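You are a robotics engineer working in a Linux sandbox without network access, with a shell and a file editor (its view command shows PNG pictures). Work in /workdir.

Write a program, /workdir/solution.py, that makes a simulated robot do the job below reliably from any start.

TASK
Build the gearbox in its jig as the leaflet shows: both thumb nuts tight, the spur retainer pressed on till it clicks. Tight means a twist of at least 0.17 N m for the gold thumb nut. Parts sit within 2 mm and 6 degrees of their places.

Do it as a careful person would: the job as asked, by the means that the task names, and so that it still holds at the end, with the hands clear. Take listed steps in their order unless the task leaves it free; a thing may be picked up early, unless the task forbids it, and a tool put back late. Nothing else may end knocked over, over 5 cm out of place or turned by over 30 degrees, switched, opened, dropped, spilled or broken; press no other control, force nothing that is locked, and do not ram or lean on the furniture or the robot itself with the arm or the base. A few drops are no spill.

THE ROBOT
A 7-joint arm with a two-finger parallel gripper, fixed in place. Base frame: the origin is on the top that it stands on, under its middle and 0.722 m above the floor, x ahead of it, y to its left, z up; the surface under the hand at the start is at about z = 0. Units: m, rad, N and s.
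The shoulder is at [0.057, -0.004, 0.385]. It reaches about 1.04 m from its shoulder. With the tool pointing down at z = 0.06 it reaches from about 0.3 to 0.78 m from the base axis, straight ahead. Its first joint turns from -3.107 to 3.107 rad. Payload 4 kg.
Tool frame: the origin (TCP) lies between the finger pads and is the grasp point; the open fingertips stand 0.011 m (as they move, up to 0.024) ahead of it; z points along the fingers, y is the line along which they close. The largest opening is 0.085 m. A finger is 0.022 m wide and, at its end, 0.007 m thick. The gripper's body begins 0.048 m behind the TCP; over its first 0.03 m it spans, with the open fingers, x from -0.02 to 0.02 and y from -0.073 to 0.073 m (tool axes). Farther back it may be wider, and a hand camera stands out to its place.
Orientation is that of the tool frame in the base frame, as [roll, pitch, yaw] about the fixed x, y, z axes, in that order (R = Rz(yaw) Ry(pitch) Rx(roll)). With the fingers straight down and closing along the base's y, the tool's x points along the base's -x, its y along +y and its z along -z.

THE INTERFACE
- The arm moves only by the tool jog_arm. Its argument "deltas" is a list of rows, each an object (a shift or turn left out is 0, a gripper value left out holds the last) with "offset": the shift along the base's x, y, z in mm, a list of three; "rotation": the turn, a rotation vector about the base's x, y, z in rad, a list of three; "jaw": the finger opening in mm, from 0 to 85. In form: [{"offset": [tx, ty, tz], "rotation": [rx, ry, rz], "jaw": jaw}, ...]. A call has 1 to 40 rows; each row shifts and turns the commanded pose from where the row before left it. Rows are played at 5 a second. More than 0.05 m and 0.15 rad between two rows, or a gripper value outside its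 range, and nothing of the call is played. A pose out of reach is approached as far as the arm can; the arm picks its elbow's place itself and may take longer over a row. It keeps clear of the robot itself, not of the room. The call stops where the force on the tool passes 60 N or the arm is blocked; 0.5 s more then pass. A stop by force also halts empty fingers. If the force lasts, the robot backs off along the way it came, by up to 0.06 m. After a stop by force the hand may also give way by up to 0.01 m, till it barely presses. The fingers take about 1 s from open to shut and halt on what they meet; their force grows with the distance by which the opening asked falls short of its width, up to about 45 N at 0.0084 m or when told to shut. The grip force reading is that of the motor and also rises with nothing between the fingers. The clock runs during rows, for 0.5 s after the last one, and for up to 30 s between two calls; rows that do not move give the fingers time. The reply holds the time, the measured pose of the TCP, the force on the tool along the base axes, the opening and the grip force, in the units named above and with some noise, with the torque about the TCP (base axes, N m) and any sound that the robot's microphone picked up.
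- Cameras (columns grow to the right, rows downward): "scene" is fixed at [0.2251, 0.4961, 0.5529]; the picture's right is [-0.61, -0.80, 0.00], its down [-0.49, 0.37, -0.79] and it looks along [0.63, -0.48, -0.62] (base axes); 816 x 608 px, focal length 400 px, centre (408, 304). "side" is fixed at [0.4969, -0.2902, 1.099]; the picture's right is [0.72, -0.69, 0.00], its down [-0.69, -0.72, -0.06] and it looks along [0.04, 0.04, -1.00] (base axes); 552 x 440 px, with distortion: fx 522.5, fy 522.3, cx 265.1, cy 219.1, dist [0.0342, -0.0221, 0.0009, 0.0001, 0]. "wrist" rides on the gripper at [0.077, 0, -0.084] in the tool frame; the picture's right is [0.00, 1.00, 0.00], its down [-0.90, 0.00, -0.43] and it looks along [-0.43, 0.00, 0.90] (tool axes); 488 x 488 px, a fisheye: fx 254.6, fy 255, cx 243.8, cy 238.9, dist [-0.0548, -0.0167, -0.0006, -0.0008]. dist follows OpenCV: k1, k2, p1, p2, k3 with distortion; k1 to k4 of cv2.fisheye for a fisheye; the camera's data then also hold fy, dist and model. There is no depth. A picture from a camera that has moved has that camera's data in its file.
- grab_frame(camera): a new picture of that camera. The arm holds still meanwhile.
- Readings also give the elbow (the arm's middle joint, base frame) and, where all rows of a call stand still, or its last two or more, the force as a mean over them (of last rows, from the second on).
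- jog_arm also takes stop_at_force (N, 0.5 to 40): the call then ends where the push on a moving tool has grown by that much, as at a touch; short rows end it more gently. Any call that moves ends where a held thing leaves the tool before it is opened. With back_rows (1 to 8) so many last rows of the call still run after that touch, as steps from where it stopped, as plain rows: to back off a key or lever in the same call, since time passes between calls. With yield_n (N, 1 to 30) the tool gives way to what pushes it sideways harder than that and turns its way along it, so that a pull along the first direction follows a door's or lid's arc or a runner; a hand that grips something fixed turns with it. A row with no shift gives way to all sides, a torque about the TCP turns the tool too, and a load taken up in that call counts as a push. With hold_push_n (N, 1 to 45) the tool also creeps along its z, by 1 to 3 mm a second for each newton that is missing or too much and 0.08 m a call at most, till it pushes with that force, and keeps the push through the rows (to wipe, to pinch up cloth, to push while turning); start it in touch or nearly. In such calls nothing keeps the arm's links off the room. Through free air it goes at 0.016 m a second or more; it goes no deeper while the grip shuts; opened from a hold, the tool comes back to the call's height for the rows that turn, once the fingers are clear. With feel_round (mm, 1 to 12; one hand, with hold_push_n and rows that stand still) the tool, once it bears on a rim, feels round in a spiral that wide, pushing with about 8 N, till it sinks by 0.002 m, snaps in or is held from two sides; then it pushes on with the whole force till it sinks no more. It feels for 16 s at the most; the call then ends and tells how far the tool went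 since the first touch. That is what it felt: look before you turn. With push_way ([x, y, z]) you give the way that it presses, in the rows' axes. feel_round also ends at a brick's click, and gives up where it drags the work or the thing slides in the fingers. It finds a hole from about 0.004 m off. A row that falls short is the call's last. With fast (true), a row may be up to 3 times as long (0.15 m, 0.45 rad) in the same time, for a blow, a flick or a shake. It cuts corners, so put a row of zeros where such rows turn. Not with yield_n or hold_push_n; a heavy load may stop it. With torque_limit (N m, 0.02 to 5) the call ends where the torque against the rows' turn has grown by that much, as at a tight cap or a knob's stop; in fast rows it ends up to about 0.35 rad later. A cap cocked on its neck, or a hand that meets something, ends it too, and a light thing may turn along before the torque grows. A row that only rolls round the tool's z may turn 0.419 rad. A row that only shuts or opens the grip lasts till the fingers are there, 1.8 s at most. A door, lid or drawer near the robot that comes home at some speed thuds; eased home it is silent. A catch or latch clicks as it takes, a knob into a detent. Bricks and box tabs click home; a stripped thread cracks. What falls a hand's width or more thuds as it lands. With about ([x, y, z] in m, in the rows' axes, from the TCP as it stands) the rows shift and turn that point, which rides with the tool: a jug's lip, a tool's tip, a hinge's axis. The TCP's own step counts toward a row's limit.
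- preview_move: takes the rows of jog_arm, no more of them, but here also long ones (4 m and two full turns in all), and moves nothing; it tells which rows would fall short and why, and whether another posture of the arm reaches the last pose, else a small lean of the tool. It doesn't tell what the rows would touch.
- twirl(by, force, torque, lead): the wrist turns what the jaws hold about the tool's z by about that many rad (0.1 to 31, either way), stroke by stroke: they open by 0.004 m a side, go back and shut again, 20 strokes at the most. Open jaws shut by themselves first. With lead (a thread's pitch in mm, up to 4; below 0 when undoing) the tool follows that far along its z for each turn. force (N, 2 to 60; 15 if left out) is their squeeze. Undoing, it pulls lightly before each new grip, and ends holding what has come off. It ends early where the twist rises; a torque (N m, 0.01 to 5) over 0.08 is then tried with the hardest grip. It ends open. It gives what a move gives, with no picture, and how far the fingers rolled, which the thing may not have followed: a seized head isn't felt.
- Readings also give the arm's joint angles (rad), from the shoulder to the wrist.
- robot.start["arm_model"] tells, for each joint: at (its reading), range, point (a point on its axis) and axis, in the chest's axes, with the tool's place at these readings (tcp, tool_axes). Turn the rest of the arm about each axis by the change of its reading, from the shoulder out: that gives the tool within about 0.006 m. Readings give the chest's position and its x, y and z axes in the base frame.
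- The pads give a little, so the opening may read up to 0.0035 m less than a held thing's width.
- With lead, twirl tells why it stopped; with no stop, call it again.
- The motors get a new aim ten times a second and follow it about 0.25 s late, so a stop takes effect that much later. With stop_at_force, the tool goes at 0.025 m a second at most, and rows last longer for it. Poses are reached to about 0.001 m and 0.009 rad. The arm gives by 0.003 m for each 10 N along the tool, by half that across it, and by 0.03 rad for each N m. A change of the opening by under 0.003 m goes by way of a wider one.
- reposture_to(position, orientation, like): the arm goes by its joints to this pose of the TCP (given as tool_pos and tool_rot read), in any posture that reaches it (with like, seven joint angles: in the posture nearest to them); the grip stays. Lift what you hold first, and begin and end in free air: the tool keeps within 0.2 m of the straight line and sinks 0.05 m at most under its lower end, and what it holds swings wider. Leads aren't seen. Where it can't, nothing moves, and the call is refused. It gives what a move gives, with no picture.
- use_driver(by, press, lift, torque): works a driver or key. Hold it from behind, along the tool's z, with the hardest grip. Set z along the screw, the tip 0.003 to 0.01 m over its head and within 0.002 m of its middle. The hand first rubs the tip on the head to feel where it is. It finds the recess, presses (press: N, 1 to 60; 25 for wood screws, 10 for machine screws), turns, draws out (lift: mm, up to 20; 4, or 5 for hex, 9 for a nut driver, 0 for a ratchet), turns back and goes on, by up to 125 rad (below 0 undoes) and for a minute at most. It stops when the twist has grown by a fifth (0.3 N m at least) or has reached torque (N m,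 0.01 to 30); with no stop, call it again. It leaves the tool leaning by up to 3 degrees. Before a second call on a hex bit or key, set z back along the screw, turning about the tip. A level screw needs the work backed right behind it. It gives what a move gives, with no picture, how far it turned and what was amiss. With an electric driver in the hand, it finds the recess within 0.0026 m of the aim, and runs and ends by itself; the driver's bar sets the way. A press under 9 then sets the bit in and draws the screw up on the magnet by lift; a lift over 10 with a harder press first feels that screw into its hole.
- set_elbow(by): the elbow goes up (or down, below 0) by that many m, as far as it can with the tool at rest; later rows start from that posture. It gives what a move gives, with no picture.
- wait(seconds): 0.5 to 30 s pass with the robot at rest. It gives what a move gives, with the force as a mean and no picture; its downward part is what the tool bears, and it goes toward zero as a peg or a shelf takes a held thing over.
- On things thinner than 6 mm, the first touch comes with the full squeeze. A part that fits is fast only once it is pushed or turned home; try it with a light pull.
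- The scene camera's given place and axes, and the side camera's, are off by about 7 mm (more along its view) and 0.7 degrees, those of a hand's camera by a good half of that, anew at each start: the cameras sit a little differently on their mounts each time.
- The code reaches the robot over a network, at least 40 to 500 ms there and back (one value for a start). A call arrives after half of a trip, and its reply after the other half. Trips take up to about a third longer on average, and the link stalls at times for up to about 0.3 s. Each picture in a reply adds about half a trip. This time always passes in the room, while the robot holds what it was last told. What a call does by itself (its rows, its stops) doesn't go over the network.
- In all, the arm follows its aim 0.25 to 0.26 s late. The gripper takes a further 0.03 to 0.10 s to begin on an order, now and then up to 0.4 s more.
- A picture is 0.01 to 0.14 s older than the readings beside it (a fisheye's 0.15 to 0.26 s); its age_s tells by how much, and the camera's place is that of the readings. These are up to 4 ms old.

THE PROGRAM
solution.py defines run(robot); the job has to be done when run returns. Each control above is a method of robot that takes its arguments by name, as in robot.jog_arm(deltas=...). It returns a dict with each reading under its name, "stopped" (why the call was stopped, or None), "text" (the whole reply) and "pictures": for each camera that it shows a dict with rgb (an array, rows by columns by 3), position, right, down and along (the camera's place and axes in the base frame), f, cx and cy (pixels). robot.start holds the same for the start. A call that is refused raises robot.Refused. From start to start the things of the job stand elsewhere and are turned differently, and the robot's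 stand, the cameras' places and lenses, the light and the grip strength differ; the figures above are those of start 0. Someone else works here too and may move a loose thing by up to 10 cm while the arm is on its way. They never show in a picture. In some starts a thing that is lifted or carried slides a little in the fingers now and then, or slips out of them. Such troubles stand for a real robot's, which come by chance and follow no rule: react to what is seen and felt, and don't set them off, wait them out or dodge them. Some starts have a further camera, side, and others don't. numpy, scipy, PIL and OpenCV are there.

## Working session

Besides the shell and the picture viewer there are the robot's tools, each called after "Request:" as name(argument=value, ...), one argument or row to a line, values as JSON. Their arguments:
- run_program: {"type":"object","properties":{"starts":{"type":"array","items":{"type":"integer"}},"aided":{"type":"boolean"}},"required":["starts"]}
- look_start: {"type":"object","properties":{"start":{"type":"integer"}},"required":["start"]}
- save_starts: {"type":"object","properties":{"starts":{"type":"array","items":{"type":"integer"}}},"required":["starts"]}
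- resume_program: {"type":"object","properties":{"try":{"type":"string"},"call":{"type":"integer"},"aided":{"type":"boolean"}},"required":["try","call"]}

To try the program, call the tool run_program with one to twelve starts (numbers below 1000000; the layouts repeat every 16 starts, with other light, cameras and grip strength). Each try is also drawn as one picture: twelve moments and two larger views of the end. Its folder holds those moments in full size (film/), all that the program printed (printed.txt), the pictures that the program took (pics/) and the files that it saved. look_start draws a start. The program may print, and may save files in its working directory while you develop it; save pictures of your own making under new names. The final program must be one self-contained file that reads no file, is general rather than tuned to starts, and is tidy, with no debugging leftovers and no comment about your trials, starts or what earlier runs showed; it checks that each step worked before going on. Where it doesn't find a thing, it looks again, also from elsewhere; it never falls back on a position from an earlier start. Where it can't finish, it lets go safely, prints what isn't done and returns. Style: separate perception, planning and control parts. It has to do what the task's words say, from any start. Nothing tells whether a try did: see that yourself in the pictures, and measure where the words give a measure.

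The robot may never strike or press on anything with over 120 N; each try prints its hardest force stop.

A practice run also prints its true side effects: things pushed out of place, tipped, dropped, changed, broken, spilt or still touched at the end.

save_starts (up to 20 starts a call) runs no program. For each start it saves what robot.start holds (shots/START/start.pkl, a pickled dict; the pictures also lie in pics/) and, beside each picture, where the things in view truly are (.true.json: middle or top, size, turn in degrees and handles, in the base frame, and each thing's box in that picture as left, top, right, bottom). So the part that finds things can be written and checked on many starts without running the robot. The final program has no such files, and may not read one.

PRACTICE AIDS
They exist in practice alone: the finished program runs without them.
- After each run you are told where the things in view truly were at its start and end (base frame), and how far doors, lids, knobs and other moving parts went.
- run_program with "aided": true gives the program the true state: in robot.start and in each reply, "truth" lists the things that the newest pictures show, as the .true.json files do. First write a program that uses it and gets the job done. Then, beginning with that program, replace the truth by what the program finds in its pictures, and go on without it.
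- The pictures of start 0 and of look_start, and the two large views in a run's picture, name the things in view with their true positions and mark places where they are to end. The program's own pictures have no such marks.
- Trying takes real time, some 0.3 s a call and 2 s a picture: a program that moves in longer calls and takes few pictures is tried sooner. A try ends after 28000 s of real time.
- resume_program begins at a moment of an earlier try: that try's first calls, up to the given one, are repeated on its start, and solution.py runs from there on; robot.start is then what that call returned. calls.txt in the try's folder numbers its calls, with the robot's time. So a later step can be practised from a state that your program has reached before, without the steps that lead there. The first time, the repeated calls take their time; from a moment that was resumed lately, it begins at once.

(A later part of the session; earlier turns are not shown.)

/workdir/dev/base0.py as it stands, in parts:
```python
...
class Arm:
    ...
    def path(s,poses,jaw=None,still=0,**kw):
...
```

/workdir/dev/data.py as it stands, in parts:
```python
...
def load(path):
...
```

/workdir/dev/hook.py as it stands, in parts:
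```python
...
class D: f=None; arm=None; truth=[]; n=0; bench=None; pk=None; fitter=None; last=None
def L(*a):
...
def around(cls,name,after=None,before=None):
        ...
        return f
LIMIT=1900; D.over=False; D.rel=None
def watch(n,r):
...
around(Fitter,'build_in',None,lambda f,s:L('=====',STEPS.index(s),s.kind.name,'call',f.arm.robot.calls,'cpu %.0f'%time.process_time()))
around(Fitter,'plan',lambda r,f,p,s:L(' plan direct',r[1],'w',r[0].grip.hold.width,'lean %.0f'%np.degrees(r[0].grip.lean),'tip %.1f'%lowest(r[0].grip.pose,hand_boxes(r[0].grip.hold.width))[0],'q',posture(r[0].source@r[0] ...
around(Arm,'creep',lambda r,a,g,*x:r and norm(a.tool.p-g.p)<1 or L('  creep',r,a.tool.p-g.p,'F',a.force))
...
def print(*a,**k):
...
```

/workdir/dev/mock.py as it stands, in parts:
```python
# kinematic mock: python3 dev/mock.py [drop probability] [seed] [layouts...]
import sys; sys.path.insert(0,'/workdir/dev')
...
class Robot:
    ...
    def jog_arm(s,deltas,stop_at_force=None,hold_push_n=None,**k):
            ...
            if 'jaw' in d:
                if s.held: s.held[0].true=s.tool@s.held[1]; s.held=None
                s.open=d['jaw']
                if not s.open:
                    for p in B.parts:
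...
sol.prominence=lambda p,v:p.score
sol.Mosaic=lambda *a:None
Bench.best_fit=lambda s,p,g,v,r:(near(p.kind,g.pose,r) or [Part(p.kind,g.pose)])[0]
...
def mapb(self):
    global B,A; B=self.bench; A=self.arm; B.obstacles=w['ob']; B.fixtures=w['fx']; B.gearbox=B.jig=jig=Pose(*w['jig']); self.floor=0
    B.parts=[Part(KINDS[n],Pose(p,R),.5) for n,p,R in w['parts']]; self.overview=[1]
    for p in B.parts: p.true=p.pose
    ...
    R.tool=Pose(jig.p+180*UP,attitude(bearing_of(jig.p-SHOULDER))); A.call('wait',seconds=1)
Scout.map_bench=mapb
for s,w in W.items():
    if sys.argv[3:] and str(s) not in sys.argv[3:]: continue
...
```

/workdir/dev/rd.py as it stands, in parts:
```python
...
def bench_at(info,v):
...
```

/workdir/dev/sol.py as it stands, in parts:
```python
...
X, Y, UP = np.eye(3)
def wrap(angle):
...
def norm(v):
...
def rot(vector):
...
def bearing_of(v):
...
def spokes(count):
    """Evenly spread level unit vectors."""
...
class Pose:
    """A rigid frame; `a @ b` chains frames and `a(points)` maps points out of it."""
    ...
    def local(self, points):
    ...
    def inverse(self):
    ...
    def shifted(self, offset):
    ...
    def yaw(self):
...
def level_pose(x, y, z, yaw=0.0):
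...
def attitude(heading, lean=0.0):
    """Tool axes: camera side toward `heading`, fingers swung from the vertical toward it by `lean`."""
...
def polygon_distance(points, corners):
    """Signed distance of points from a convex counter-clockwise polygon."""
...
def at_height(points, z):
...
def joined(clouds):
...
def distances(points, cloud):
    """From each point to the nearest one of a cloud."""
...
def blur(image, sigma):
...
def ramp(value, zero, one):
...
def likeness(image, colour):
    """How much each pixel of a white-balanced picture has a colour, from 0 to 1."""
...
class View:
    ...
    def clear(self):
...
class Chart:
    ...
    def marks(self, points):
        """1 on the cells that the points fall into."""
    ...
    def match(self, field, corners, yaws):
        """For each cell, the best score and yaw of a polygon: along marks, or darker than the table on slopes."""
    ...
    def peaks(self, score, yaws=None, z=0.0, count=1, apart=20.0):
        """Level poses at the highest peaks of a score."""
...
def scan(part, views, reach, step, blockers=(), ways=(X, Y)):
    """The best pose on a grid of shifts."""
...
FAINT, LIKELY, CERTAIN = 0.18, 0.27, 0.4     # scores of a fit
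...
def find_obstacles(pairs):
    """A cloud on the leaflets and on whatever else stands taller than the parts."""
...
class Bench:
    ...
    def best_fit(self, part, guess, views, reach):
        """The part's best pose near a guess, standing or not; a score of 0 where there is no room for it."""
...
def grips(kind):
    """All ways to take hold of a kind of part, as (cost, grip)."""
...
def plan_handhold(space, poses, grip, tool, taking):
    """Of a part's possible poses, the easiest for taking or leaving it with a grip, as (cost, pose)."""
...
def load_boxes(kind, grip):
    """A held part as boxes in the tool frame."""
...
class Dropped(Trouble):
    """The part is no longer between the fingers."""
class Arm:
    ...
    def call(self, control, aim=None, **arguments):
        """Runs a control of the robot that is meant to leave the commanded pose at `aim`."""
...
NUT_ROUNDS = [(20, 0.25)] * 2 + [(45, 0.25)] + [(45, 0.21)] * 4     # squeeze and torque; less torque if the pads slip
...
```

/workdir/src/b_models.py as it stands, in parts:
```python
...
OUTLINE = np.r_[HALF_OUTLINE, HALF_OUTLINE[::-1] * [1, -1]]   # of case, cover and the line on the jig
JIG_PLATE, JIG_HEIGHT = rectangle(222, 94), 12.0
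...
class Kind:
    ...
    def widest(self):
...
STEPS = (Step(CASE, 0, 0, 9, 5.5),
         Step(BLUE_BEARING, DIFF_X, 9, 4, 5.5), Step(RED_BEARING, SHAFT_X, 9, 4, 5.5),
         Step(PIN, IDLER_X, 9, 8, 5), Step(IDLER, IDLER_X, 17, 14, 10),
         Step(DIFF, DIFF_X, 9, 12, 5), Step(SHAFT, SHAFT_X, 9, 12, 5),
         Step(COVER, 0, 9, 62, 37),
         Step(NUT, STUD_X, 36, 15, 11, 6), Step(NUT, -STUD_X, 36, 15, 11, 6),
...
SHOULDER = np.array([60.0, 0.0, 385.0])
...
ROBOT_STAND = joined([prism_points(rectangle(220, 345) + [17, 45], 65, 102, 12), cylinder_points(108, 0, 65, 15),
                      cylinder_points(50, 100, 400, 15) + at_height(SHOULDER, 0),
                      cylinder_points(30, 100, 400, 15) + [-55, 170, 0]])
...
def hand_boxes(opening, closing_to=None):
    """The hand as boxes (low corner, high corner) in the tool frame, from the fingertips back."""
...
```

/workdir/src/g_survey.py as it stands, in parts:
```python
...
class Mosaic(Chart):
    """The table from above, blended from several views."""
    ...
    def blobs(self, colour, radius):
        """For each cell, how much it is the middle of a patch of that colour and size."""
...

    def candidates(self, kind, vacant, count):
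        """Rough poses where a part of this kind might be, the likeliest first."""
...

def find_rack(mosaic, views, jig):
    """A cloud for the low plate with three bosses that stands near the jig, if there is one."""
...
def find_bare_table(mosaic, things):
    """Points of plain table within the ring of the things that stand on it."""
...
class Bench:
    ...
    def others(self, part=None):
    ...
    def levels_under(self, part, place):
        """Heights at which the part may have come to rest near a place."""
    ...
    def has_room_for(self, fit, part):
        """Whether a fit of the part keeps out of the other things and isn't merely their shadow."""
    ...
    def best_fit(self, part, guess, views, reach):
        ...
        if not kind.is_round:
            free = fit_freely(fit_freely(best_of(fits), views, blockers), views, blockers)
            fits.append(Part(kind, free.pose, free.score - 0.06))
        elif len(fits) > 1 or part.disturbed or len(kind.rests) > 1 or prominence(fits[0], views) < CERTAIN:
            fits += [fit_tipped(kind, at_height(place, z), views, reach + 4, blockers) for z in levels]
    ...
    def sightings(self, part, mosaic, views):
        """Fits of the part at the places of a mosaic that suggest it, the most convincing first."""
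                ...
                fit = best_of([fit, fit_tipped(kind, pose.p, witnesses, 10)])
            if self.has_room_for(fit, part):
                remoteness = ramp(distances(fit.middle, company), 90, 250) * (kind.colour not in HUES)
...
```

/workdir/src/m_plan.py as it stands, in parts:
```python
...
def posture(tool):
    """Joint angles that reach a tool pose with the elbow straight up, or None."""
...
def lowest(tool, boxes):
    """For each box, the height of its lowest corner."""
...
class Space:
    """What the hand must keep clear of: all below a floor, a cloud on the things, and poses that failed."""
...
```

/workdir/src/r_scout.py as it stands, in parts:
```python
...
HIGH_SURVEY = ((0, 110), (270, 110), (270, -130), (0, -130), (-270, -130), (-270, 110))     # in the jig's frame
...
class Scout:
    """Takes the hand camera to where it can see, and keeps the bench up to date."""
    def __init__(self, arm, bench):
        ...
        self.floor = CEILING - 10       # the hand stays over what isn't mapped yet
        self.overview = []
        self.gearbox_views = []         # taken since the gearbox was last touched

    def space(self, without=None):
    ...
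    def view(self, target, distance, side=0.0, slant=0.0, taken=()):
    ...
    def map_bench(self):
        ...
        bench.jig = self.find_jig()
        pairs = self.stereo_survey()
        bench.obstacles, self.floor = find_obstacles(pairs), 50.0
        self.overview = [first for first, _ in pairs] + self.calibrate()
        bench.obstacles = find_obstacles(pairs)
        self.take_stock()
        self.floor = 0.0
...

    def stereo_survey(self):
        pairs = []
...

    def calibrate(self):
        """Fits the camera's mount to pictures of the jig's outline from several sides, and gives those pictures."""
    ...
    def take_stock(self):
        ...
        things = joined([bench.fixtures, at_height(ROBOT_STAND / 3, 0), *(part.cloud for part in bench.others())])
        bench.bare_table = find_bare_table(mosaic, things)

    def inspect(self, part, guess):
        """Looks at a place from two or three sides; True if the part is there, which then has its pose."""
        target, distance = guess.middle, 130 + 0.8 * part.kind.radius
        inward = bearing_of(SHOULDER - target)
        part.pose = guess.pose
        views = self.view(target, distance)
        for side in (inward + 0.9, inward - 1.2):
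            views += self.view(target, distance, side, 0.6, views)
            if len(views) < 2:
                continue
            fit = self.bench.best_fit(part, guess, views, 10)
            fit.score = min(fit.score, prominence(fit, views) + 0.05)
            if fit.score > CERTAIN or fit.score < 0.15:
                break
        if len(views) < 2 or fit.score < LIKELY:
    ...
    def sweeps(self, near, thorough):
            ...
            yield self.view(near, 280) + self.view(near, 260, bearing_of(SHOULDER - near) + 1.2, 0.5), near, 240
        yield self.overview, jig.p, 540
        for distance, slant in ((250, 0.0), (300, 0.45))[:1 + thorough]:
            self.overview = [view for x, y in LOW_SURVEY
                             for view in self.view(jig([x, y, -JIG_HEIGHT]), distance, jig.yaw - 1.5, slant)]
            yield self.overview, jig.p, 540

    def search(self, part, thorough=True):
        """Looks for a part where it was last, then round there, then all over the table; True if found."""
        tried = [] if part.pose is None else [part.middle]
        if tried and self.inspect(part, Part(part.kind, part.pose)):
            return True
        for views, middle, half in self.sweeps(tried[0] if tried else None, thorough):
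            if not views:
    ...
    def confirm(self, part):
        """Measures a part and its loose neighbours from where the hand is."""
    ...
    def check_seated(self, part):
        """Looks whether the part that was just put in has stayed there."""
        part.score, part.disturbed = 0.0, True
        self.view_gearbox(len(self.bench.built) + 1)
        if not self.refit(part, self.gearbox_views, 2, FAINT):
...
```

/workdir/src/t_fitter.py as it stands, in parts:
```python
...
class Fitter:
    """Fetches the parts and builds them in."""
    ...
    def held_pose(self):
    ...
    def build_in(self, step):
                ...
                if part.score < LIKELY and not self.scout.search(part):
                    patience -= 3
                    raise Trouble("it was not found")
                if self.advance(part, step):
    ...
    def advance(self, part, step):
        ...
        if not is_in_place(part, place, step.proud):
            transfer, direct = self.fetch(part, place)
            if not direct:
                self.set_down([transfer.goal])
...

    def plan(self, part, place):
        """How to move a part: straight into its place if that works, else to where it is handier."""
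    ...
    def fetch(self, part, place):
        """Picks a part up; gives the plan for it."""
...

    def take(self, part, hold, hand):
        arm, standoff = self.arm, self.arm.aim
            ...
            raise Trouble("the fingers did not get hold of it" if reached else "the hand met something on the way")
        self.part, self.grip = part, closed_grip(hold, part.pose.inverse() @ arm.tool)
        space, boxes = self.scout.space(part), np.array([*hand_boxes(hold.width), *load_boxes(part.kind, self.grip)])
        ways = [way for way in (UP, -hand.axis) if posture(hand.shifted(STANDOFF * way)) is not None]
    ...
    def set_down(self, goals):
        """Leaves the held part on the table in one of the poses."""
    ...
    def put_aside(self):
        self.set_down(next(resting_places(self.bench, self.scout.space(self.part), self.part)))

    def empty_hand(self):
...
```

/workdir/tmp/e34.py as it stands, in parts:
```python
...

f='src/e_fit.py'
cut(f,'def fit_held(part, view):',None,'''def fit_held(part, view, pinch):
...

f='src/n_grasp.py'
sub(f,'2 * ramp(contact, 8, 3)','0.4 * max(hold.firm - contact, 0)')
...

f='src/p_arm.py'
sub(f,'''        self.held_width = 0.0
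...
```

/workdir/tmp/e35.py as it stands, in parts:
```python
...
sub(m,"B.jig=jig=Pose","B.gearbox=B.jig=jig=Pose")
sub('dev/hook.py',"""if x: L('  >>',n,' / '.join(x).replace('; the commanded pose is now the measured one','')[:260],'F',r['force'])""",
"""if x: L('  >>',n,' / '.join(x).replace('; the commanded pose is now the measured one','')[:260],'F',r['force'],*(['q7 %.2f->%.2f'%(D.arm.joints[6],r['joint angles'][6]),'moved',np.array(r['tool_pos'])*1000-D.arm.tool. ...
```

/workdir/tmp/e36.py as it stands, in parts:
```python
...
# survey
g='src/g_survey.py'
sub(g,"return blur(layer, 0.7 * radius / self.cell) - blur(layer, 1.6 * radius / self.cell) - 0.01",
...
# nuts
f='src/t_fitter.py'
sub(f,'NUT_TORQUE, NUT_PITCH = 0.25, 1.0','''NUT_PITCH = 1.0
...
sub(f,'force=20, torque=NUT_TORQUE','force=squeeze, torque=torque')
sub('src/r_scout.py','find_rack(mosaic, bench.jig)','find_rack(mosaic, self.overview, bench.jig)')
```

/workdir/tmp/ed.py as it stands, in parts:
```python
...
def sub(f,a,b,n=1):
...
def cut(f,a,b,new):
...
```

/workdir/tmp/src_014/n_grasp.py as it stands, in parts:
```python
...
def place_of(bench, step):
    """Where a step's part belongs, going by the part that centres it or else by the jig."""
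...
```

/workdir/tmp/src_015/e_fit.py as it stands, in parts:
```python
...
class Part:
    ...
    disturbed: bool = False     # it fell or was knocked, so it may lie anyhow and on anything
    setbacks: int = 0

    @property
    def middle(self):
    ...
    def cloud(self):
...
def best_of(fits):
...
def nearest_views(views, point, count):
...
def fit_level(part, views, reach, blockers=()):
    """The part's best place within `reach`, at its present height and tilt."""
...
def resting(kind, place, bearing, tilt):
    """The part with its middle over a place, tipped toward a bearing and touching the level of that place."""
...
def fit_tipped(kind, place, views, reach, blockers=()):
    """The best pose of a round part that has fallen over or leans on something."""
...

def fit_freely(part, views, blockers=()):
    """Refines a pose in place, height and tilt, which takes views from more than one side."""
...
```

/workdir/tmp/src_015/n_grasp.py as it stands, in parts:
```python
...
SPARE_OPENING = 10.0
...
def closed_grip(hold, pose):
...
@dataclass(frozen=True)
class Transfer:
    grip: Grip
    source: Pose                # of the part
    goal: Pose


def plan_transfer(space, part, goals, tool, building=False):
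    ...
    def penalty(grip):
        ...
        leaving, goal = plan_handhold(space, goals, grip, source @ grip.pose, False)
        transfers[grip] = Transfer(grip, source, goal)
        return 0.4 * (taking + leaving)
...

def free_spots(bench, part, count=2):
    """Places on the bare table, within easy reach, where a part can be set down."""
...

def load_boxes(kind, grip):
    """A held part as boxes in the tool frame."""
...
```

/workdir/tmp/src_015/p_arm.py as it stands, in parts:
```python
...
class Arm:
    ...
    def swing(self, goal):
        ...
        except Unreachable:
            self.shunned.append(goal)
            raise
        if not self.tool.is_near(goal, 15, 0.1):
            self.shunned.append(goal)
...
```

```bash
cd /workdir/tmp; cat > e37.py <<'EOF'
from ed import *
s='src/r_scout.py'
sub(s,'''        self.overview = []
''','''        self.overview = []
        self.pairs, self.surveyed = [], []      # stereo pictures, and the places that they look at
''')
sub(s,'''        pairs = self.stereo_survey()
        bench.obstacles, self.floor = find_obstacles(pairs), 50.0
        self.overview = [first for first, _ in pairs] + self.calibrate()
        bench.obstacles = find_obstacles(pairs)
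''','''        self.map_heights([bench.jig([x, y, -JIG_HEIGHT]) for x, y in HIGH_SURVEY])
        self.floor = 50.0
        self.overview = [first for first, _ in self.pairs] + self.calibrate()
        bench.obstacles = find_obstacles(self.pairs)
''')
cut(s,'    def stereo_survey','    def calibrate','''    def map_heights(self, places):
        """Finds the tall things round some places from pairs of pictures."""
        for place in places:
            for first in self.view(place, 410):
                aside = first.tool.R[:, 1]
                self.arm.shift(aside * np.copysign(40, aside @ (first.tool.p - SHOULDER)))
                self.pairs.append((first, self.arm.look()))
        self.surveyed += places
        self.bench.obstacles = find_obstacles(self.pairs)

''')
sub(s,'''        inward = bearing_of(SHOULDER - target)
        part.pose = guess.pose
''','''        inward = bearing_of(SHOULDER - target)
        if distances(target, self.surveyed) > 220:
            self.map_heights([target, target + 80 * rot(inward * UP) @ X])
        part.pose = guess.pose
''')
sub(s,'''            fit = self.bench.best_fit(part, guess, views, 10)
''','''            fit = self.bench.best_fit(part, guess, views, 10)
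            if fit.score > FAINT and norm((fit.middle - target)[:2]) > 8:
                fit = self.bench.best_fit(part, fit, views, 10)
''')
sub(s,'''        if tried and self.inspect(part, Part(part.kind, part.pose)):
            return True
''','''        if tried and part.misses < 3 and self.inspect(part, Part(part.kind, part.pose)):
            return True
        part.pose, part.misses = None, 0
''')
sub('src/e_fit.py','''    setbacks: int = 0
''','''    setbacks: int = 0
    misses: int = 0             # failed grips in a row; after a few, something else may have been taken for it
''')
sub('src/p_arm.py','''            self.shunned.append(goal)
            raise Trouble("the arm was held up on its way")''','''            self.shunned.append(goal)
            self.line(self.tool.shifted(40 * UP))
            raise Unreachable("the arm was held up on its way")''')
n='src/n_grasp.py'
sub(n,'''class Transfer:
    grip: Grip''','''class Transfer:
    part: Part
    grip: Grip''')
sub(n,'Transfer(grip, source, goal)','Transfer(part, grip, source, goal)')
cut(n,'def free_spots','def load_boxes','''def free_spots(bench, part, yaw=0.0, count=2):
    """Places on the bare table, within easy reach, where a part can be set down at a yaw."""
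    spots, rim = bench.bare_table, Pose(R=rot(yaw * UP))(part.kind.widest.rim[0][::3])
    things = at_height(joined([bench.cloud(part), ROBOT_STAND]), 0)
    room = distances(spots[:, None] + np.r_[rim, rim / 3], np.unique(things.round(), axis=0)).min(1, initial=np.inf)
    cost = (4 * ramp(room, 70, 10) + 3 * ramp(abs(norm(spots - at_height(SHOULDER, 0)) - 450), 80, 200)
            + norm(spots - part.middle) / 500 + np.where(room > 8, 0, np.inf))
    found = []
    while len(found) < count and cost.min(initial=np.inf) < np.inf:
        found.append(spots[cost.argmin()])
        cost[norm(spots - found[-1]) < 80] = np.inf
    return found


def resting_places(bench, space, part):
    """Sets of poses for setting a part down: upright, else lying so that it can be stood up, else as it is."""
    kind = part.kind
    if not kind.is_round:
        yield [level_pose(*spot, yaw) for yaw in map(bearing_of, spokes(12)) for spot in free_spots(bench, part, yaw)]
        return
    spots = free_spots(bench, part)
    upright = [pose for spot in spots for pose in spins(Pose(spot), 12)]
    yield upright
    if part.pose.tilt > 1:
        lying = [resting(kind, spot, bearing_of(spot - SHOULDER) + turn, kind.rests[0])
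                 for spot in spots for turn in (-1.57, 1.57)]
        yield [pose for other in lying if plan_transfer(space, other, upright, other.pose)
               for pose in spins(other.pose, 12)]
    if part.pose.tilt > 3:
        yield [pose @ overturned(kind) for pose in upright]


def plan_move(bench, space_without, part, place, tool):
    """The next transfer for a part: into its place, else to where it is handier, else of a neighbour in its way."""
    if part.pose.tilt < 0.05:
        if transfer := plan_transfer(space_without(part), part, equals(part.kind, place), tool, building=True):
            return transfer
    neighbours = [other for other in bench.neighbours(part, part.middle) if other not in bench.built]
    for thing in [part] + sorted(neighbours, key=lambda other: distances(part.middle, other.cloud)):
        space = space_without(thing)
        for goals in resting_places(bench, space, thing):
            if transfer := plan_transfer(space, thing, goals, tool):
                return transfer
    return None


''')
sub(n,'''    source: Pose                # of the part
    goal: Pose
''','''    source: Pose                # of the part
    goal: Pose
    building: bool              # the goal is in the gearbox
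''')
sub(n,'Transfer(part, grip, source, goal)','Transfer(part, grip, source, goal, building)')
f='src/t_fitter.py'
sub(f,'''            transfer, direct = self.fetch(part, place)
            if not direct:''','''            transfer = self.fetch(part, place)
            if not transfer.building:''')
cut(f,'    def plan(self','    def take(','''    def fetch(self, wanted, place):
        """Picks up a part, or one that is in its way; gives the plan for it."""
        arm, scout = self.arm, self.scout
        for _ in range(4):
            transfer = plan_move(self.bench, scout.space, wanted, place, arm.tool)
            if transfer is None:
                break
            part, hold, hand = transfer.part, transfer.grip.hold, transfer.source @ transfer.grip.pose
            part.pose = transfer.source
            arm.jaw(hold.width + SPARE_OPENING)
            arm.travel(hand.shifted(-STANDOFF * hand.axis), scout.space())
            if not scout.confirm(part):
                part.score = 0.0
                scout.search(part)
                raise Trouble(f"the {part.kind.name} is not where it was seen")
            hand = part.pose @ transfer.grip.pose
            if grip_penalty(scout.space(part), hand, hold, -hand.axis) < np.inf:
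                self.take(part, hold, hand)
                return transfer
        arm.shunned.clear()
        wanted.score = 0.0
        raise Trouble("there is no room to take hold of it")

''')
sub(f,'''            part.score, part.disturbed = 0.0, True
            arm.shunned +=''','''            part.score, part.disturbed, part.misses = 0.0, True, part.misses + 1
            arm.shunned +=''')
sub(f,'''        self.part, self.grip = part, closed_grip(hold, part.pose.inverse() @ arm.tool)
''','''        self.part, self.grip, part.misses = part, closed_grip(hold, part.pose.inverse() @ arm.tool), 0
''')
sub('dev/hook.py',"""around(Fitter,'plan',lambda r,f,p,s:L(' plan direct',r[1],'w',r[0].grip.hold.width,'lean %.0f'%np.degrees(r[0].grip.lean),'tip %.1f'%lowest(r[0].grip.pose,hand_boxes(r[0].grip.hold.width))[0],'q',posture(r[0].source@r[0].grip.pose)))""",
"""around(None,'plan_move',lambda r,b,s,p,*a:r and L(' plan','' if r.part is p else 'OTHER '+r.part.kind.name,'direct',r.building,'w',r.grip.hold.width,'lean %.0f'%np.degrees(r.grip.lean),'tip %.1f'%lowest(r.grip.pose,hand_boxes(r.grip.hold.width))[0],'q',posture(r.source@r.grip.pose)))""")
sub('dev/mock.py',"if s.held: s.held[0].true=s.tool@s.held[1]; s.held=None","""if s.held:
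                    p=s.held[0]; p.true=s.tool@s.held[1]; s.held=None
                    if p.kind.reversible and p.true.tilt>3: p.true=p.true@overturned(p.kind)""")
sub('dev/mock.py',"self.overview=[1]","self.overview=[1]; self.surveyed=[jig.p]")
sub('dev/mock.py',"Scout.map_bench=mapb","Scout.map_bench=mapb; Scout.map_heights=lambda *a:0")
EOF
python3 e37.py; cd ..; dev/build.sh dev/hook.py; cat > tmp/t57.py <<'EOF'
# planner-level drop test: python3 tmp/t57.py seed count
import sys; sys.path.insert(0,'/workdir/dev')
from rd import *
cv2.setNumThreads(1)
import os
if not os.path.exists('tmp/worlds2.pkl'):
    W=[]
    for r in ['015_start%d'%s for s in (0,2,7,14,19,24,25,27,28,31)]+['014_start%d'%s for s in (1,5,6,13)]:
        info,V=read('runs/'+r); v=[v for v in V if v.tag.startswith('confirm')][0]; W.append((r,{k:info[k] for k in ('jig','ob','fx','bare')},v.rec['state']))
    pickle.dump(W,open('tmp/worlds2.pkl','wb'))
W=pickle.load(open('tmp/worlds2.pkl','rb'))
def scene(seed):
    rng=np.random.default_rng(seed); r,info,state=W[rng.integers(len(W))]
    class v: rec=dict(state=state)
    B,_=bench_at(info,v); B.gearbox=B.jig; k=rng.integers(15)
    for i in range(k): B.parts[i].pose=B.place_of(STEPS[i]); B.built.append(B.parts[i])
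    p=B.parts[k]; place=B.place_of(STEPS[k]); kind=p.kind; tilt=rng.choice([0,*kind.rests]) if kind.is_round else 0; cloud=B.cloud(p)
    for i in range(300):
        c=p.pose.p+(place.p-p.pose.p)*rng.random()+rng.normal(size=3)*(20+i/3); on=polygon_distance(B.jig.local(c),JIG_PLATE)<0
        f=resting(kind,at_height(c,12*on),rng.random()*6.28,tilt)
        if distances(f.cloud[f.cloud[:,2]>12*on+3],cloud).min()>2.5 and not (k and polygon_distance(B.jig.local(c),OUTLINE)<0): break
    p.pose=f.pose; return r,B,p,place,k
if __name__=='__main__':
  seeds=range(int(sys.argv[1]),int(sys.argv[2])) if ',' not in sys.argv[1] else eval(sys.argv[1]); n=0
  for seed in seeds:
    r,B,p,place,k=scene(seed); tool=Pose(B.jig.p+180*UP,attitude(bearing_of(B.jig.p-SHOULDER))); t0=time.time(); o=[]
    desc='%d %s step %d %s t%.0f at %s dir %.0f r%.0f'%(seed,r[9:],k,p.kind.name,np.degrees(p.pose.tilt),B.jig.local(p.middle).round(),np.degrees(wrap(bearing_of(p.pose.axis)-B.jig.yaw)),norm((p.middle-SHOULDER)[:2]))
    for i in range(6):
        t=plan_move(B,lambda w:Space(B.cloud(w)),p,place,tool)
        if t is None or t.building: break
        t.part.pose=t.goal; o.append('%s%.0f'%('' if t.part is p else 'other',np.degrees(t.goal.tilt)))
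    n+=1
    if not (t and t.building) or len(o)>2: print('OK  ' if t and t.building else 'FAIL',desc,o,'%.0fs'%(time.time()-t0),'of',n,flush=True)
  print('done',n)
EOF
python3 tmp/t57.py 0 1; (timeout 500 python3 tmp/t57.py 0 100 > tmp/m1.txt 2>&1 & timeout 500 python3 tmp/t57.py 100 200 > tmp/m2.txt 2>&1; wait); cat tmp/m1.txt tmp/m2.txt
```

```text
done 1
OK   7 13 step 9 gold thumb nut t180 at [230. -93.  -7.] dir 88 r146 ['180', '90', '0'] 7s of 8
FAIL 12 28 step 3 idler pin t90 at [-76. -28.   4.] dir -29 r477 [] 45s of 13
FAIL 22 1 step 5 differential gear t128 at [200.  32.  11.] dir -99 r748 ['other0', 'other0'] 26s of 23
FAIL 39 13 step 7 gearbox cover t0 at [-183.  167.    1.] dir 90 r598 [] 1s of 40
FAIL 44 31 step 1 large blue bearing t90 at [-128.  -15.    2.] dir -167 r399 ['other0', 'other0'] 46s of 45
FAIL 45 6 step 8 gold thumb nut t180 at [105.  13.   5.] dir 17 r614 [] 8s of 46
FAIL 48 2 step 5 differential gear t128 at [159.  42.  11.] dir -103 r782 ['other0'] 18s of 49
OK   51 24 step 14 spur retainer t180 at [-16. -79.  -5.] dir -70 r383 ['180', '90', '0'] 9s of 52
FAIL 57 0 step 10 large blue bearing t90 at [-21. -39.  14.] dir -38 r524 [] 39s of 58
OK   69 0 step 8 gold thumb nut t180 at [ 97. -66.  -7.] dir -119 r624 ['180', '90', '0'] 9s of 70
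FAIL 88 27 step 3 idler pin t90 at [97. 14.  4.] dir 107 r698 ['other0'] 53s of 89
OK   92 25 step 9 gold thumb nut t180 at [ 168. -104.   -7.] dir 103 r159 ['180', '90', '0'] 5s of 93
FAIL 94 0 step 3 idler pin t90 at [-35.  32.   4.] dir -112 r544 [] 21s of 95
done 100
FAIL 124 6 step 11 small red bearing t90 at [-52. -31.  11.] dir 154 r451 [] 41s of 25
FAIL 135 25 step 8 gold thumb nut t180 at [90. 62. -7.] dir 149 r341 [] 4s of 36
FAIL 143 6 step 6 top shaft t99 at [24. 62.  0.] dir -5 r551 [] 12s of 44
OK   183 13 step 14 spur retainer t180 at [-128.   55.   -5.] dir 39 r484 ['180', '90', '0'] 10s of 84
FAIL 187 28 step 3 idler pin t90 at [-14. -38.   4.] dir -24 r536 [] 42s of 88
done 100
```

```bash
cd /workdir/tmp; cat > e38.py <<'EOF'
from ed import *
g='src/g_survey.py'
cut(g,'    def candidates(self','def find_rack','''    def vacancy(self, cloud):
        """True on the cells that a cloud leaves free."""
        return cv2.morphologyEx(self.marks(cloud), cv2.MORPH_CLOSE, np.ones((5, 5))) == 0

    def strays(self, vacant):
        """Poses at the plainest spots on the open table, whatever their colour."""
        return self.peaks(self.specks * vacant * ramp(blur(self.image.min(-1), 25 / self.cell), 0.65, 0.9), count=5)

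    def candidates(self, kind, vacant):
        """Rough poses where a part of this kind might be, the likeliest first."""
        if kind.is_round:
            score = self.blobs(kind.colour, kind.radius) if kind.colour else self.specks
            return self.peaks(score * vacant, count=8 if kind.colour else 40, apart=max(kind.radius, 10))
        edges = self.edges
        if kind.colour:
            edges = -np.stack(np.gradient(blur(likeness(self.image, kind.colour), 3 / self.cell))[::-1], -1)
        score, yaws = self.match(edges * ndimage.minimum_filter(vacant, 5)[..., None], OUTLINE,
                                 np.radians(np.arange(0, 360, 5)))
        return self.peaks(score * vacant, yaws, count=4, apart=40)


''')
cut(g,'''        kind = part.kind
        taken = joined''','            if self.has_room_for(fit, part):','''        kind = part.kind
        vacant, strays = mosaic.vacancy(self.cloud(part)), []
        if part.disturbed:
            strays = mosaic.strays(vacant) * kind.is_round
            loose = [other.cloud for other in self.others(part) if other not in self.built]
            vacant = mosaic.vacancy(joined([self.obstacles, *loose]))
        company, found = joined([self.fixtures, *(other.cloud for other in self.others(part))])[::20], []
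        for pose in mosaic.candidates(kind, vacant) + strays:
            witnesses = nearest_views(views, pose.p, 3)
            if not witnesses:
                continue
            levels = self.levels_under(part, pose.p) if part.disturbed else [0]
            fit = best_of(fit_level(Part(kind, pose.shifted(z * UP)), witnesses, 8 + kind.radius / 8) for z in levels)
            if fit.score < 0.35 and (pose in strays or fit.score > 0.12 and (kind.colour or part.disturbed)):
                askew = fit_tipped(kind, pose.p, witnesses, 10) if kind.is_round else fit_askew(fit, witnesses)
                fit = best_of([fit, askew])
''')
sub(g,'''            free = fit_freely(fit_freely(best_of(fits), views, blockers), views, blockers)
            fits.append(Part(kind, free.pose, free.score - 0.06))
''','''            fits.append(fit_askew(best_of(fits), views, blockers))
''')
sub('src/e_fit.py','def fit_freely(','''def fit_askew(part, views, blockers=()):
    """The best pose of a long part that may lean on something."""
    fit = fit_freely(fit_freely(part, views, blockers), views, blockers)
    return Part(part.kind, fit.pose, fit.score - 0.06)


def fit_freely(''')
s='src/r_scout.py'
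sub(s,'''            yield self.overview, jig.p, 540

''','''            yield self.overview, jig.p, 540
        if thorough:
            places = [at_height(SHOULDER + 520 * rot(bearing * UP) @ X, 0) for bearing in np.linspace(-1.8, 1.8, 8)]
            yield [view for place in places for view in self.view(place, 410)], SHOULDER, 850

''')
sub(s,'''        bench.bare_table = find_bare_table(mosaic, things)
''','''        bench.bare_table = joined([find_bare_table(mosaic, things), [at_height(p.middle, 0) for p in bench.others()]])
''')
sub('src/t_fitter.py','''                    patience -= 3
''','''                    patience, part.disturbed = patience - 3, True
''')
sub('src/t_fitter.py','''        self.set_down(next(resting_places(self.bench, self.scout.space(self.part), self.part)))
''','''        self.set_down(next(resting_places(self.bench, self.scout.space(self.part), self.part)) or [self.part.pose])
''')
sub('dev/hook.py','LIMIT=1900','LIMIT=2400')
EOF
python3 e38.py; cd ..; cat > dev/stress.py <<'EOF'


# ---- stress harness: lets parts fall on the way, to practise the recovery ----
_carry=Fitter.carry; D.dropped=set(); D.rng=None; PDROP=0.3
def carry(self,goal,height):
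    arm=self.arm; k=len(self.bench.built)
    if D.rng is None: D.rng=np.random.default_rng(int(abs(arm.camera.focal[0])*1000))
    if height==20 and k not in D.dropped:
        D.dropped.add(k)
        if D.rng.random()<PDROP:
            end=(goal@self.grip.pose).shifted(height*UP); frac=D.rng.uniform(.15,1.0); way=(end.p-arm.aim.p)*frac; way[2]=max(end.p[2]-arm.aim.p[2],0)
            boxes=np.array([*hand_boxes(arm.opening+12),*load_boxes(self.part.kind,self.grip)]); sp=self.scout.space(self.part)
            P=[arm.aim.shifted(at_height(way*f,way[2])) for f in np.linspace(0,1,12)]
            if all(posture(p) is not None and sp.room(p,boxes)>6 for p in P):
                arm.shift(way[2]*UP); n=max(int(norm(way[:2])/22),3); rows=[{'offset':(at_height(way,0)/n).tolist()} for i in range(n)]
                rows[-1]['jaw']=float(min(arm.opening+12,85)); arm.held_width=0.0
                arm.call('jog_arm',None,deltas=rows); L('!! FORCED DROP',self.part.kind.name,'at',self.bench.jig.local(self.held_pose.p))
                raise Dropped('forced')
    return _carry(self,goal,height)
Fitter.carry=carry
EOF
dev/build.sh dev/hook.py dev/stress.py; sed -i 's/^sol.Mosaic=/sol.fit_askew=lambda p,*a:p\nsol.Mosaic=/' dev/mock.py; (python3 dev/mock.py 0.06 1 0 1 3 > tmp/m1.txt 2>&1 & timeout 570 python3 tmp/t56.py 0 015_start2 > tmp/m2.txt 2>&1; wait); cut -c1-700 tmp/m1.txt tmp/m2.txt; cat > tmp/t58.py <<'EOF'
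import sys; sys.path.insert(0,'/workdir/dev')
from rd import *
for r,i,ids in (('015_start24',0,(32,33)),('015_start7',None,(39,40))):
    info,V=read('runs/'+r); B,_=bench_at(info,V[ids[1]]); B.gearbox=B.jig; p=[p for p in B.parts if p.disturbed and p not in B.built][0]; W=[V[j] for j in ids]; t0=time.time()
    print([(f.middle.round(),round(f.score,2),round(f.pose.tilt,2)) for f in B.sightings(p,Mosaic(W,B.obstacles,W[0].pose.p,240),W)],time.time()-t0)
W=[v for v in V if v.tag.startswith('stereo')]; t0=time.time(); print(B.sightings(p,Mosaic(W[:8],B.obstacles,SHOULDER,850),W[:8]),time.time()-t0)
EOF
python3 tmp/t58.py
```

```text
0 22s 509 calls differential gear lean10/10 w12 | top shaft lean20/20 w8 | DROP top shaft t99 [ 251. -108.] | top shaft lean100/10 w8 | top shaft lean40/59 w8 | gold thumb nut lean55/55 w22 | DROP small red bearing t90 [-296.  -85.] | small red bearing lean65/25 w22 | yellow spur gear lean10/10 w53 | !! The gearbox is built.
1 57s 383 calls differential gear lean10/10 w12 | DROP top shaft t99 [-66.  32.] | top shaft lean40/62 w8 | small red bearing lean10/10 w22 | DROP small red bearing t90 [-178.  -37.] | !! small red bearing: there is no room to take hold of it | !! small red bearing: there is no room to take hold of it | !! small red bearing: there is no room to take hold of it | !! small red bearing: there is no room to take hold of it | !! small red bearing: there is no room to take hold of it | !! small red bearing: there is no room to take hold of it | !! small red bearing: there is no room to take hold of it | !! Stopped because the small red bearing could not be built in. Not built in: small red bearing
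3 18s 515 calls DROP large blue bearing t90 [ 18. -43.] | large blue bearing lean135/48 w28 | idler gear lean10/10 w31 | DROP differential gear t0 [  30. -167.] | top shaft lean30/30 w8 | DROP slipper plate t90 [-119. -187.] | slipper plate lean135/45 w38 | DROP slipper plate t90 [ -94. -216.] | slipper plate lean135/45 w38 | yellow spur gear lean20/20 w53 | !! The gearbox is built.
015_start28 rack [200. 127.]  33s
015_start25 rack [198. 128.] topsh 32x 13x 34s
015_start20 rack [199. 127.] idlpi 23x 21x 20x 27s
[] 5.82517409324646
[(array([160., 293.,  12.]), np.float64(0.39), np.float64(0.0)), (array([326., 454.,  31.]), np.float64(0.21), np.float64(0.0)), (array([631.,  -5.,   4.]), np.float64(0.13), np.float64(0.0))] 1.397500991821289
[Part(kind=Kind(name='small red bearing', colour='red', bodies=(Body(radius=11, low=0, high=8, cue='edge', rings=((9.1, 'red'), (5.7, '-red'), (3.9, 'dark')), x=0.0, teeth=0.0, hollow=False, weight=1.0),), holds=(Hold(width=22, low=0, high=8, tips=(3.6, 1.5), x=0.0, sides=1, firm=8.0),), reversible=True, rests=(1.5707963267948966,)), pose=<sol.Pose object at 0x7f974a30b890>, score=np.float64(0.4284642980782028), disturbed=False, setbacks=0, misses=0), Part(kind=Kind(name='small red bearing', colour='red', bodies=(Body(radius=11, low=0, high=8, cue='edge', rings=((9.1, 'red'), (5.7, '-red'), (3.9, 'dark')), x=0.0, teeth=0.0, hollow=False, weight=1.0),), holds=(Hold(width=22, low=0, high=8, tips=(3.6, 1.5), x=0.0, sides=1, firm=8.0),), reversible=True, rests=(1.5707963267948966,)), pose=<sol.Pose object at 0x7f974a30ba70>, score=np.float64(0.4284642980782028), disturbed=False, setbacks=0, misses=0), Part(kind=Kind(name='small red bearing', colour='red', bodies=(Body(radius=11, low=0, high=8, cue='edge', rings=((9.1, 'red'), (5.7, '-red'),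 (3.9, 'dark')), x=0.0, teeth=0.0, hollow=False, weight=1.0),), holds=(Hold(width=22, low=0, high=8, tips=(3.6, 1.5), x=0.0, sides=1, firm=8.0),), reversible=True, rests=(1.5707963267948966,)), pose=<sol.Pose object at 0x7f974a30a030>, score=np.float64(0.20661311871503477), disturbed=False, setbacks=0, misses=0), Part(kind=Kind(name='small red bearing', colour='red', bodies=(Body(radius=11, low=0, high=8, cue='edge', rings=((9.1, 'red'), (5.7, '-red'), (3.9, 'dark')), x=0.0, teeth=0.0, hollow=False, weight=1.0),), holds=(Hold(width=22, low=0, high=8, tips=(3.6, 1.5), x=0.0, sides=1, firm=8.0),), reversible=True, rests=(1.5707963267948966,)), pose=<sol.Pose object at 0x7f974a309d30>, score=np.float64(0.20035335409515936), disturbed=False, setbacks=0, misses=0), Part(kind=Kind(name='small red bearing', colour='red', bodies=(Body(radius=11, low=0, high=8, cue='edge', rings=((9.1, 'red'), (5.7, '-red'), (3.9, 'dark')), x=0.0, teeth=0.0, hollow=False, weight=1.0),), holds=(Hold(width=22, low=0, high=8, tips=(3.6, 1.5), x=0.0, sides=1, firm=8.0),), reversible=True, rests=(1.5707963267948966,)), pose=<sol.Pose object at 0x7f974a309910>, score=np.float64(0.19562734759351294), disturbed=False, setbacks=0, misses=0), Part(kind=Kind(name='small red bearing', colour='red', bodies=(Body(radius=11, low=0, high=8, cue='edge', rings=((9.1, 'red'), (5.7, '-red'), (3.9, 'dark')), x=0.0, teeth=0.0, hollow=False, weight=1.0),), holds=(Hold(width=22, low=0, high=8, tips=(3.6, 1.5), x=0.0, sides=1, firm=8.0),), reversible=True, rests=(1.5707963267948966,)), pose=<sol.Pose object at 0x7f974a30bdd0>, score=np.float64(0.19060465415570044), disturbed=False, setbacks=0, misses=0), Part(kind=Kind(name='small red bearing', colour='red', bodies=(Body(radius=11, low=0, high=8, cue='edge', rings=((9.1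, 'red'), (5.7, '-red'), (3.9, 'dark')), x=0.0, teeth=0.0, hollow=False, weight=1.0),), holds=(Hold(width=22, low=0, high=8, tips=(3.6, 1.5), x=0.0, sides=1, firm=8.0),), reversible=True, rests=(1.5707963267948966,)), pose=<sol.Pose object at 0x7f974a30a9f0>, score=np.float64(0.15645128554354107), disturbed=False, setbacks=0, misses=0), Part(kind=Kind(name='small red bearing', colour='red', bodies=(Body(radius=11, low=0, high=8, cue='edge', rings=((9.1, 'red'), (5.7, '-red'), (3.9, 'dark')), x=0.0, teeth=0.0, hollow=False, weight=1.0),), holds=(Hold(width=22, low=0, high=8, tips=(3.6, 1.5), x=0.0, sides=1, firm=8.0),), reversible=True, rests=(1.5707963267948966,)), pose=<sol.Pose object at 0x7f974a30a630>, score=np.float64(0.1528057861071524), disturbed=False, setbacks=0, misses=0)] 6.08717942237854
```

```bash
cd /workdir; cat > tmp/t59.py <<'EOF'
import sys; sys.argv=['x','0.06','1','0','1']
src=open('/workdir/dev/mock.py').read().replace("for s,w in W.items():","""
_pm=sol.plan_move
def pm(b,sw,p,place,tool):
    r=_pm(b,sw,p,place,tool)
    if r is None:
        sp=sw(p); print(p.middle,p.pose.axis,free_spots(b,p,0,4),[(o.kind.name,round(distances(p.middle,o.cloud))) for o in b.neighbours(p,p.middle)])
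        src=equals(p.kind,p.pose)+spins(p.pose@overturned(p.kind))
        print(sorted({round(np.degrees(g.lean)) for c,g in grips(p.kind) if plan_handhold(sp,src,g,tool,True)[1] is not None}))
        for s in free_spots(b,p,0,4): print(s,sorted({round(np.degrees(g.lean)) for c,g in grips(p.kind) if plan_handhold(sp,spins(Pose(s),12),g,tool,False)[1] is not None}))
        raise SystemExit
    return r
sol.plan_move=pm
for s,w in W.items():""")
exec(src)
EOF
python3 tmp/t59.py | cut -c1-400
```

```text
0 19s 509 calls differential gear lean10/10 w12 | top shaft lean20/20 w8 | DROP top shaft t99 [ 251. -108.] | top shaft lean100/10 w8 | top shaft lean40/59 w8 | gold thumb nut lean55/55 w22 | DROP small red bearing t90 [-296.  -85.] | small red bearing lean65/25 w22 | yellow spur gear lean10/10 w53 | !! The gearbox is built.
[145.11 368.82  11.  ] [-0.94  0.35  0.  ] [array([116.63, 368.44,   0.  ]), array([224.63, 332.44,   0.  ]), array([ 44.63, 404.44,   0.  ]), array([296.63, 368.44,   0.  ])] []
[60, 65, 70, 80, 90, 100, 110, 120, 130, 140]
[116.63 368.44   0.  ] [0, 10, 20, 30, 40]
[224.63 332.44   0.  ] [0, 10, 20, 30, 40]
[ 44.63 404.44   0.  ] [0, 10, 20, 30, 40, 45, 50, 55, 60, 65]
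[296.63 368.44   0.  ] [0, 10, 20, 30, 40, 45, 50, 55, 60, 65]
```

```bash
cd /workdir/tmp; cat > e39.py <<'EOF'
from ed import *
n='src/n_grasp.py'
sub(n,"    spots = free_spots(bench, part)\n","    spots = free_spots(bench, part, count=5 if part.pose.tilt > 1 else 2)\n")
sub(n,"for spot in spots for turn in (-1.57, 1.57)]","for spot in spots[:2] for turn in (-1.57, 1.57)]")
EOF
python3 e39.py; cd ..; dev/build.sh dev/hook.py dev/stress.py; python3 dev/mock.py 0.06 1 0 1 | cut -c1-500
```

```text
0 19s 510 calls differential gear lean10/10 w12 | top shaft lean20/20 w8 | DROP top shaft t99 [ 251. -108.] | top shaft lean100/10 w8 | top shaft lean40/59 w8 | gold thumb nut lean55/55 w22 | DROP small red bearing t90 [-296.  -85.] | small red bearing lean65/25 w22 | yellow spur gear lean10/10 w53 | !! The gearbox is built.
1 18s 517 calls differential gear lean10/10 w12 | DROP top shaft t99 [-66.  32.] | top shaft lean40/62 w8 | small red bearing lean10/10 w22 | DROP small red bearing t90 [-178.  -37.] | small red bearing lean115/25 w22 | !! small red bearing: there is no clear way for the arm | DROP small red bearing t90 [-182.   68.] | small red bearing lean65/25 w22 | yellow spur gear lean20/20 w53 | spur retainer lean40/40 w16 | !! The gearbox is built.
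```

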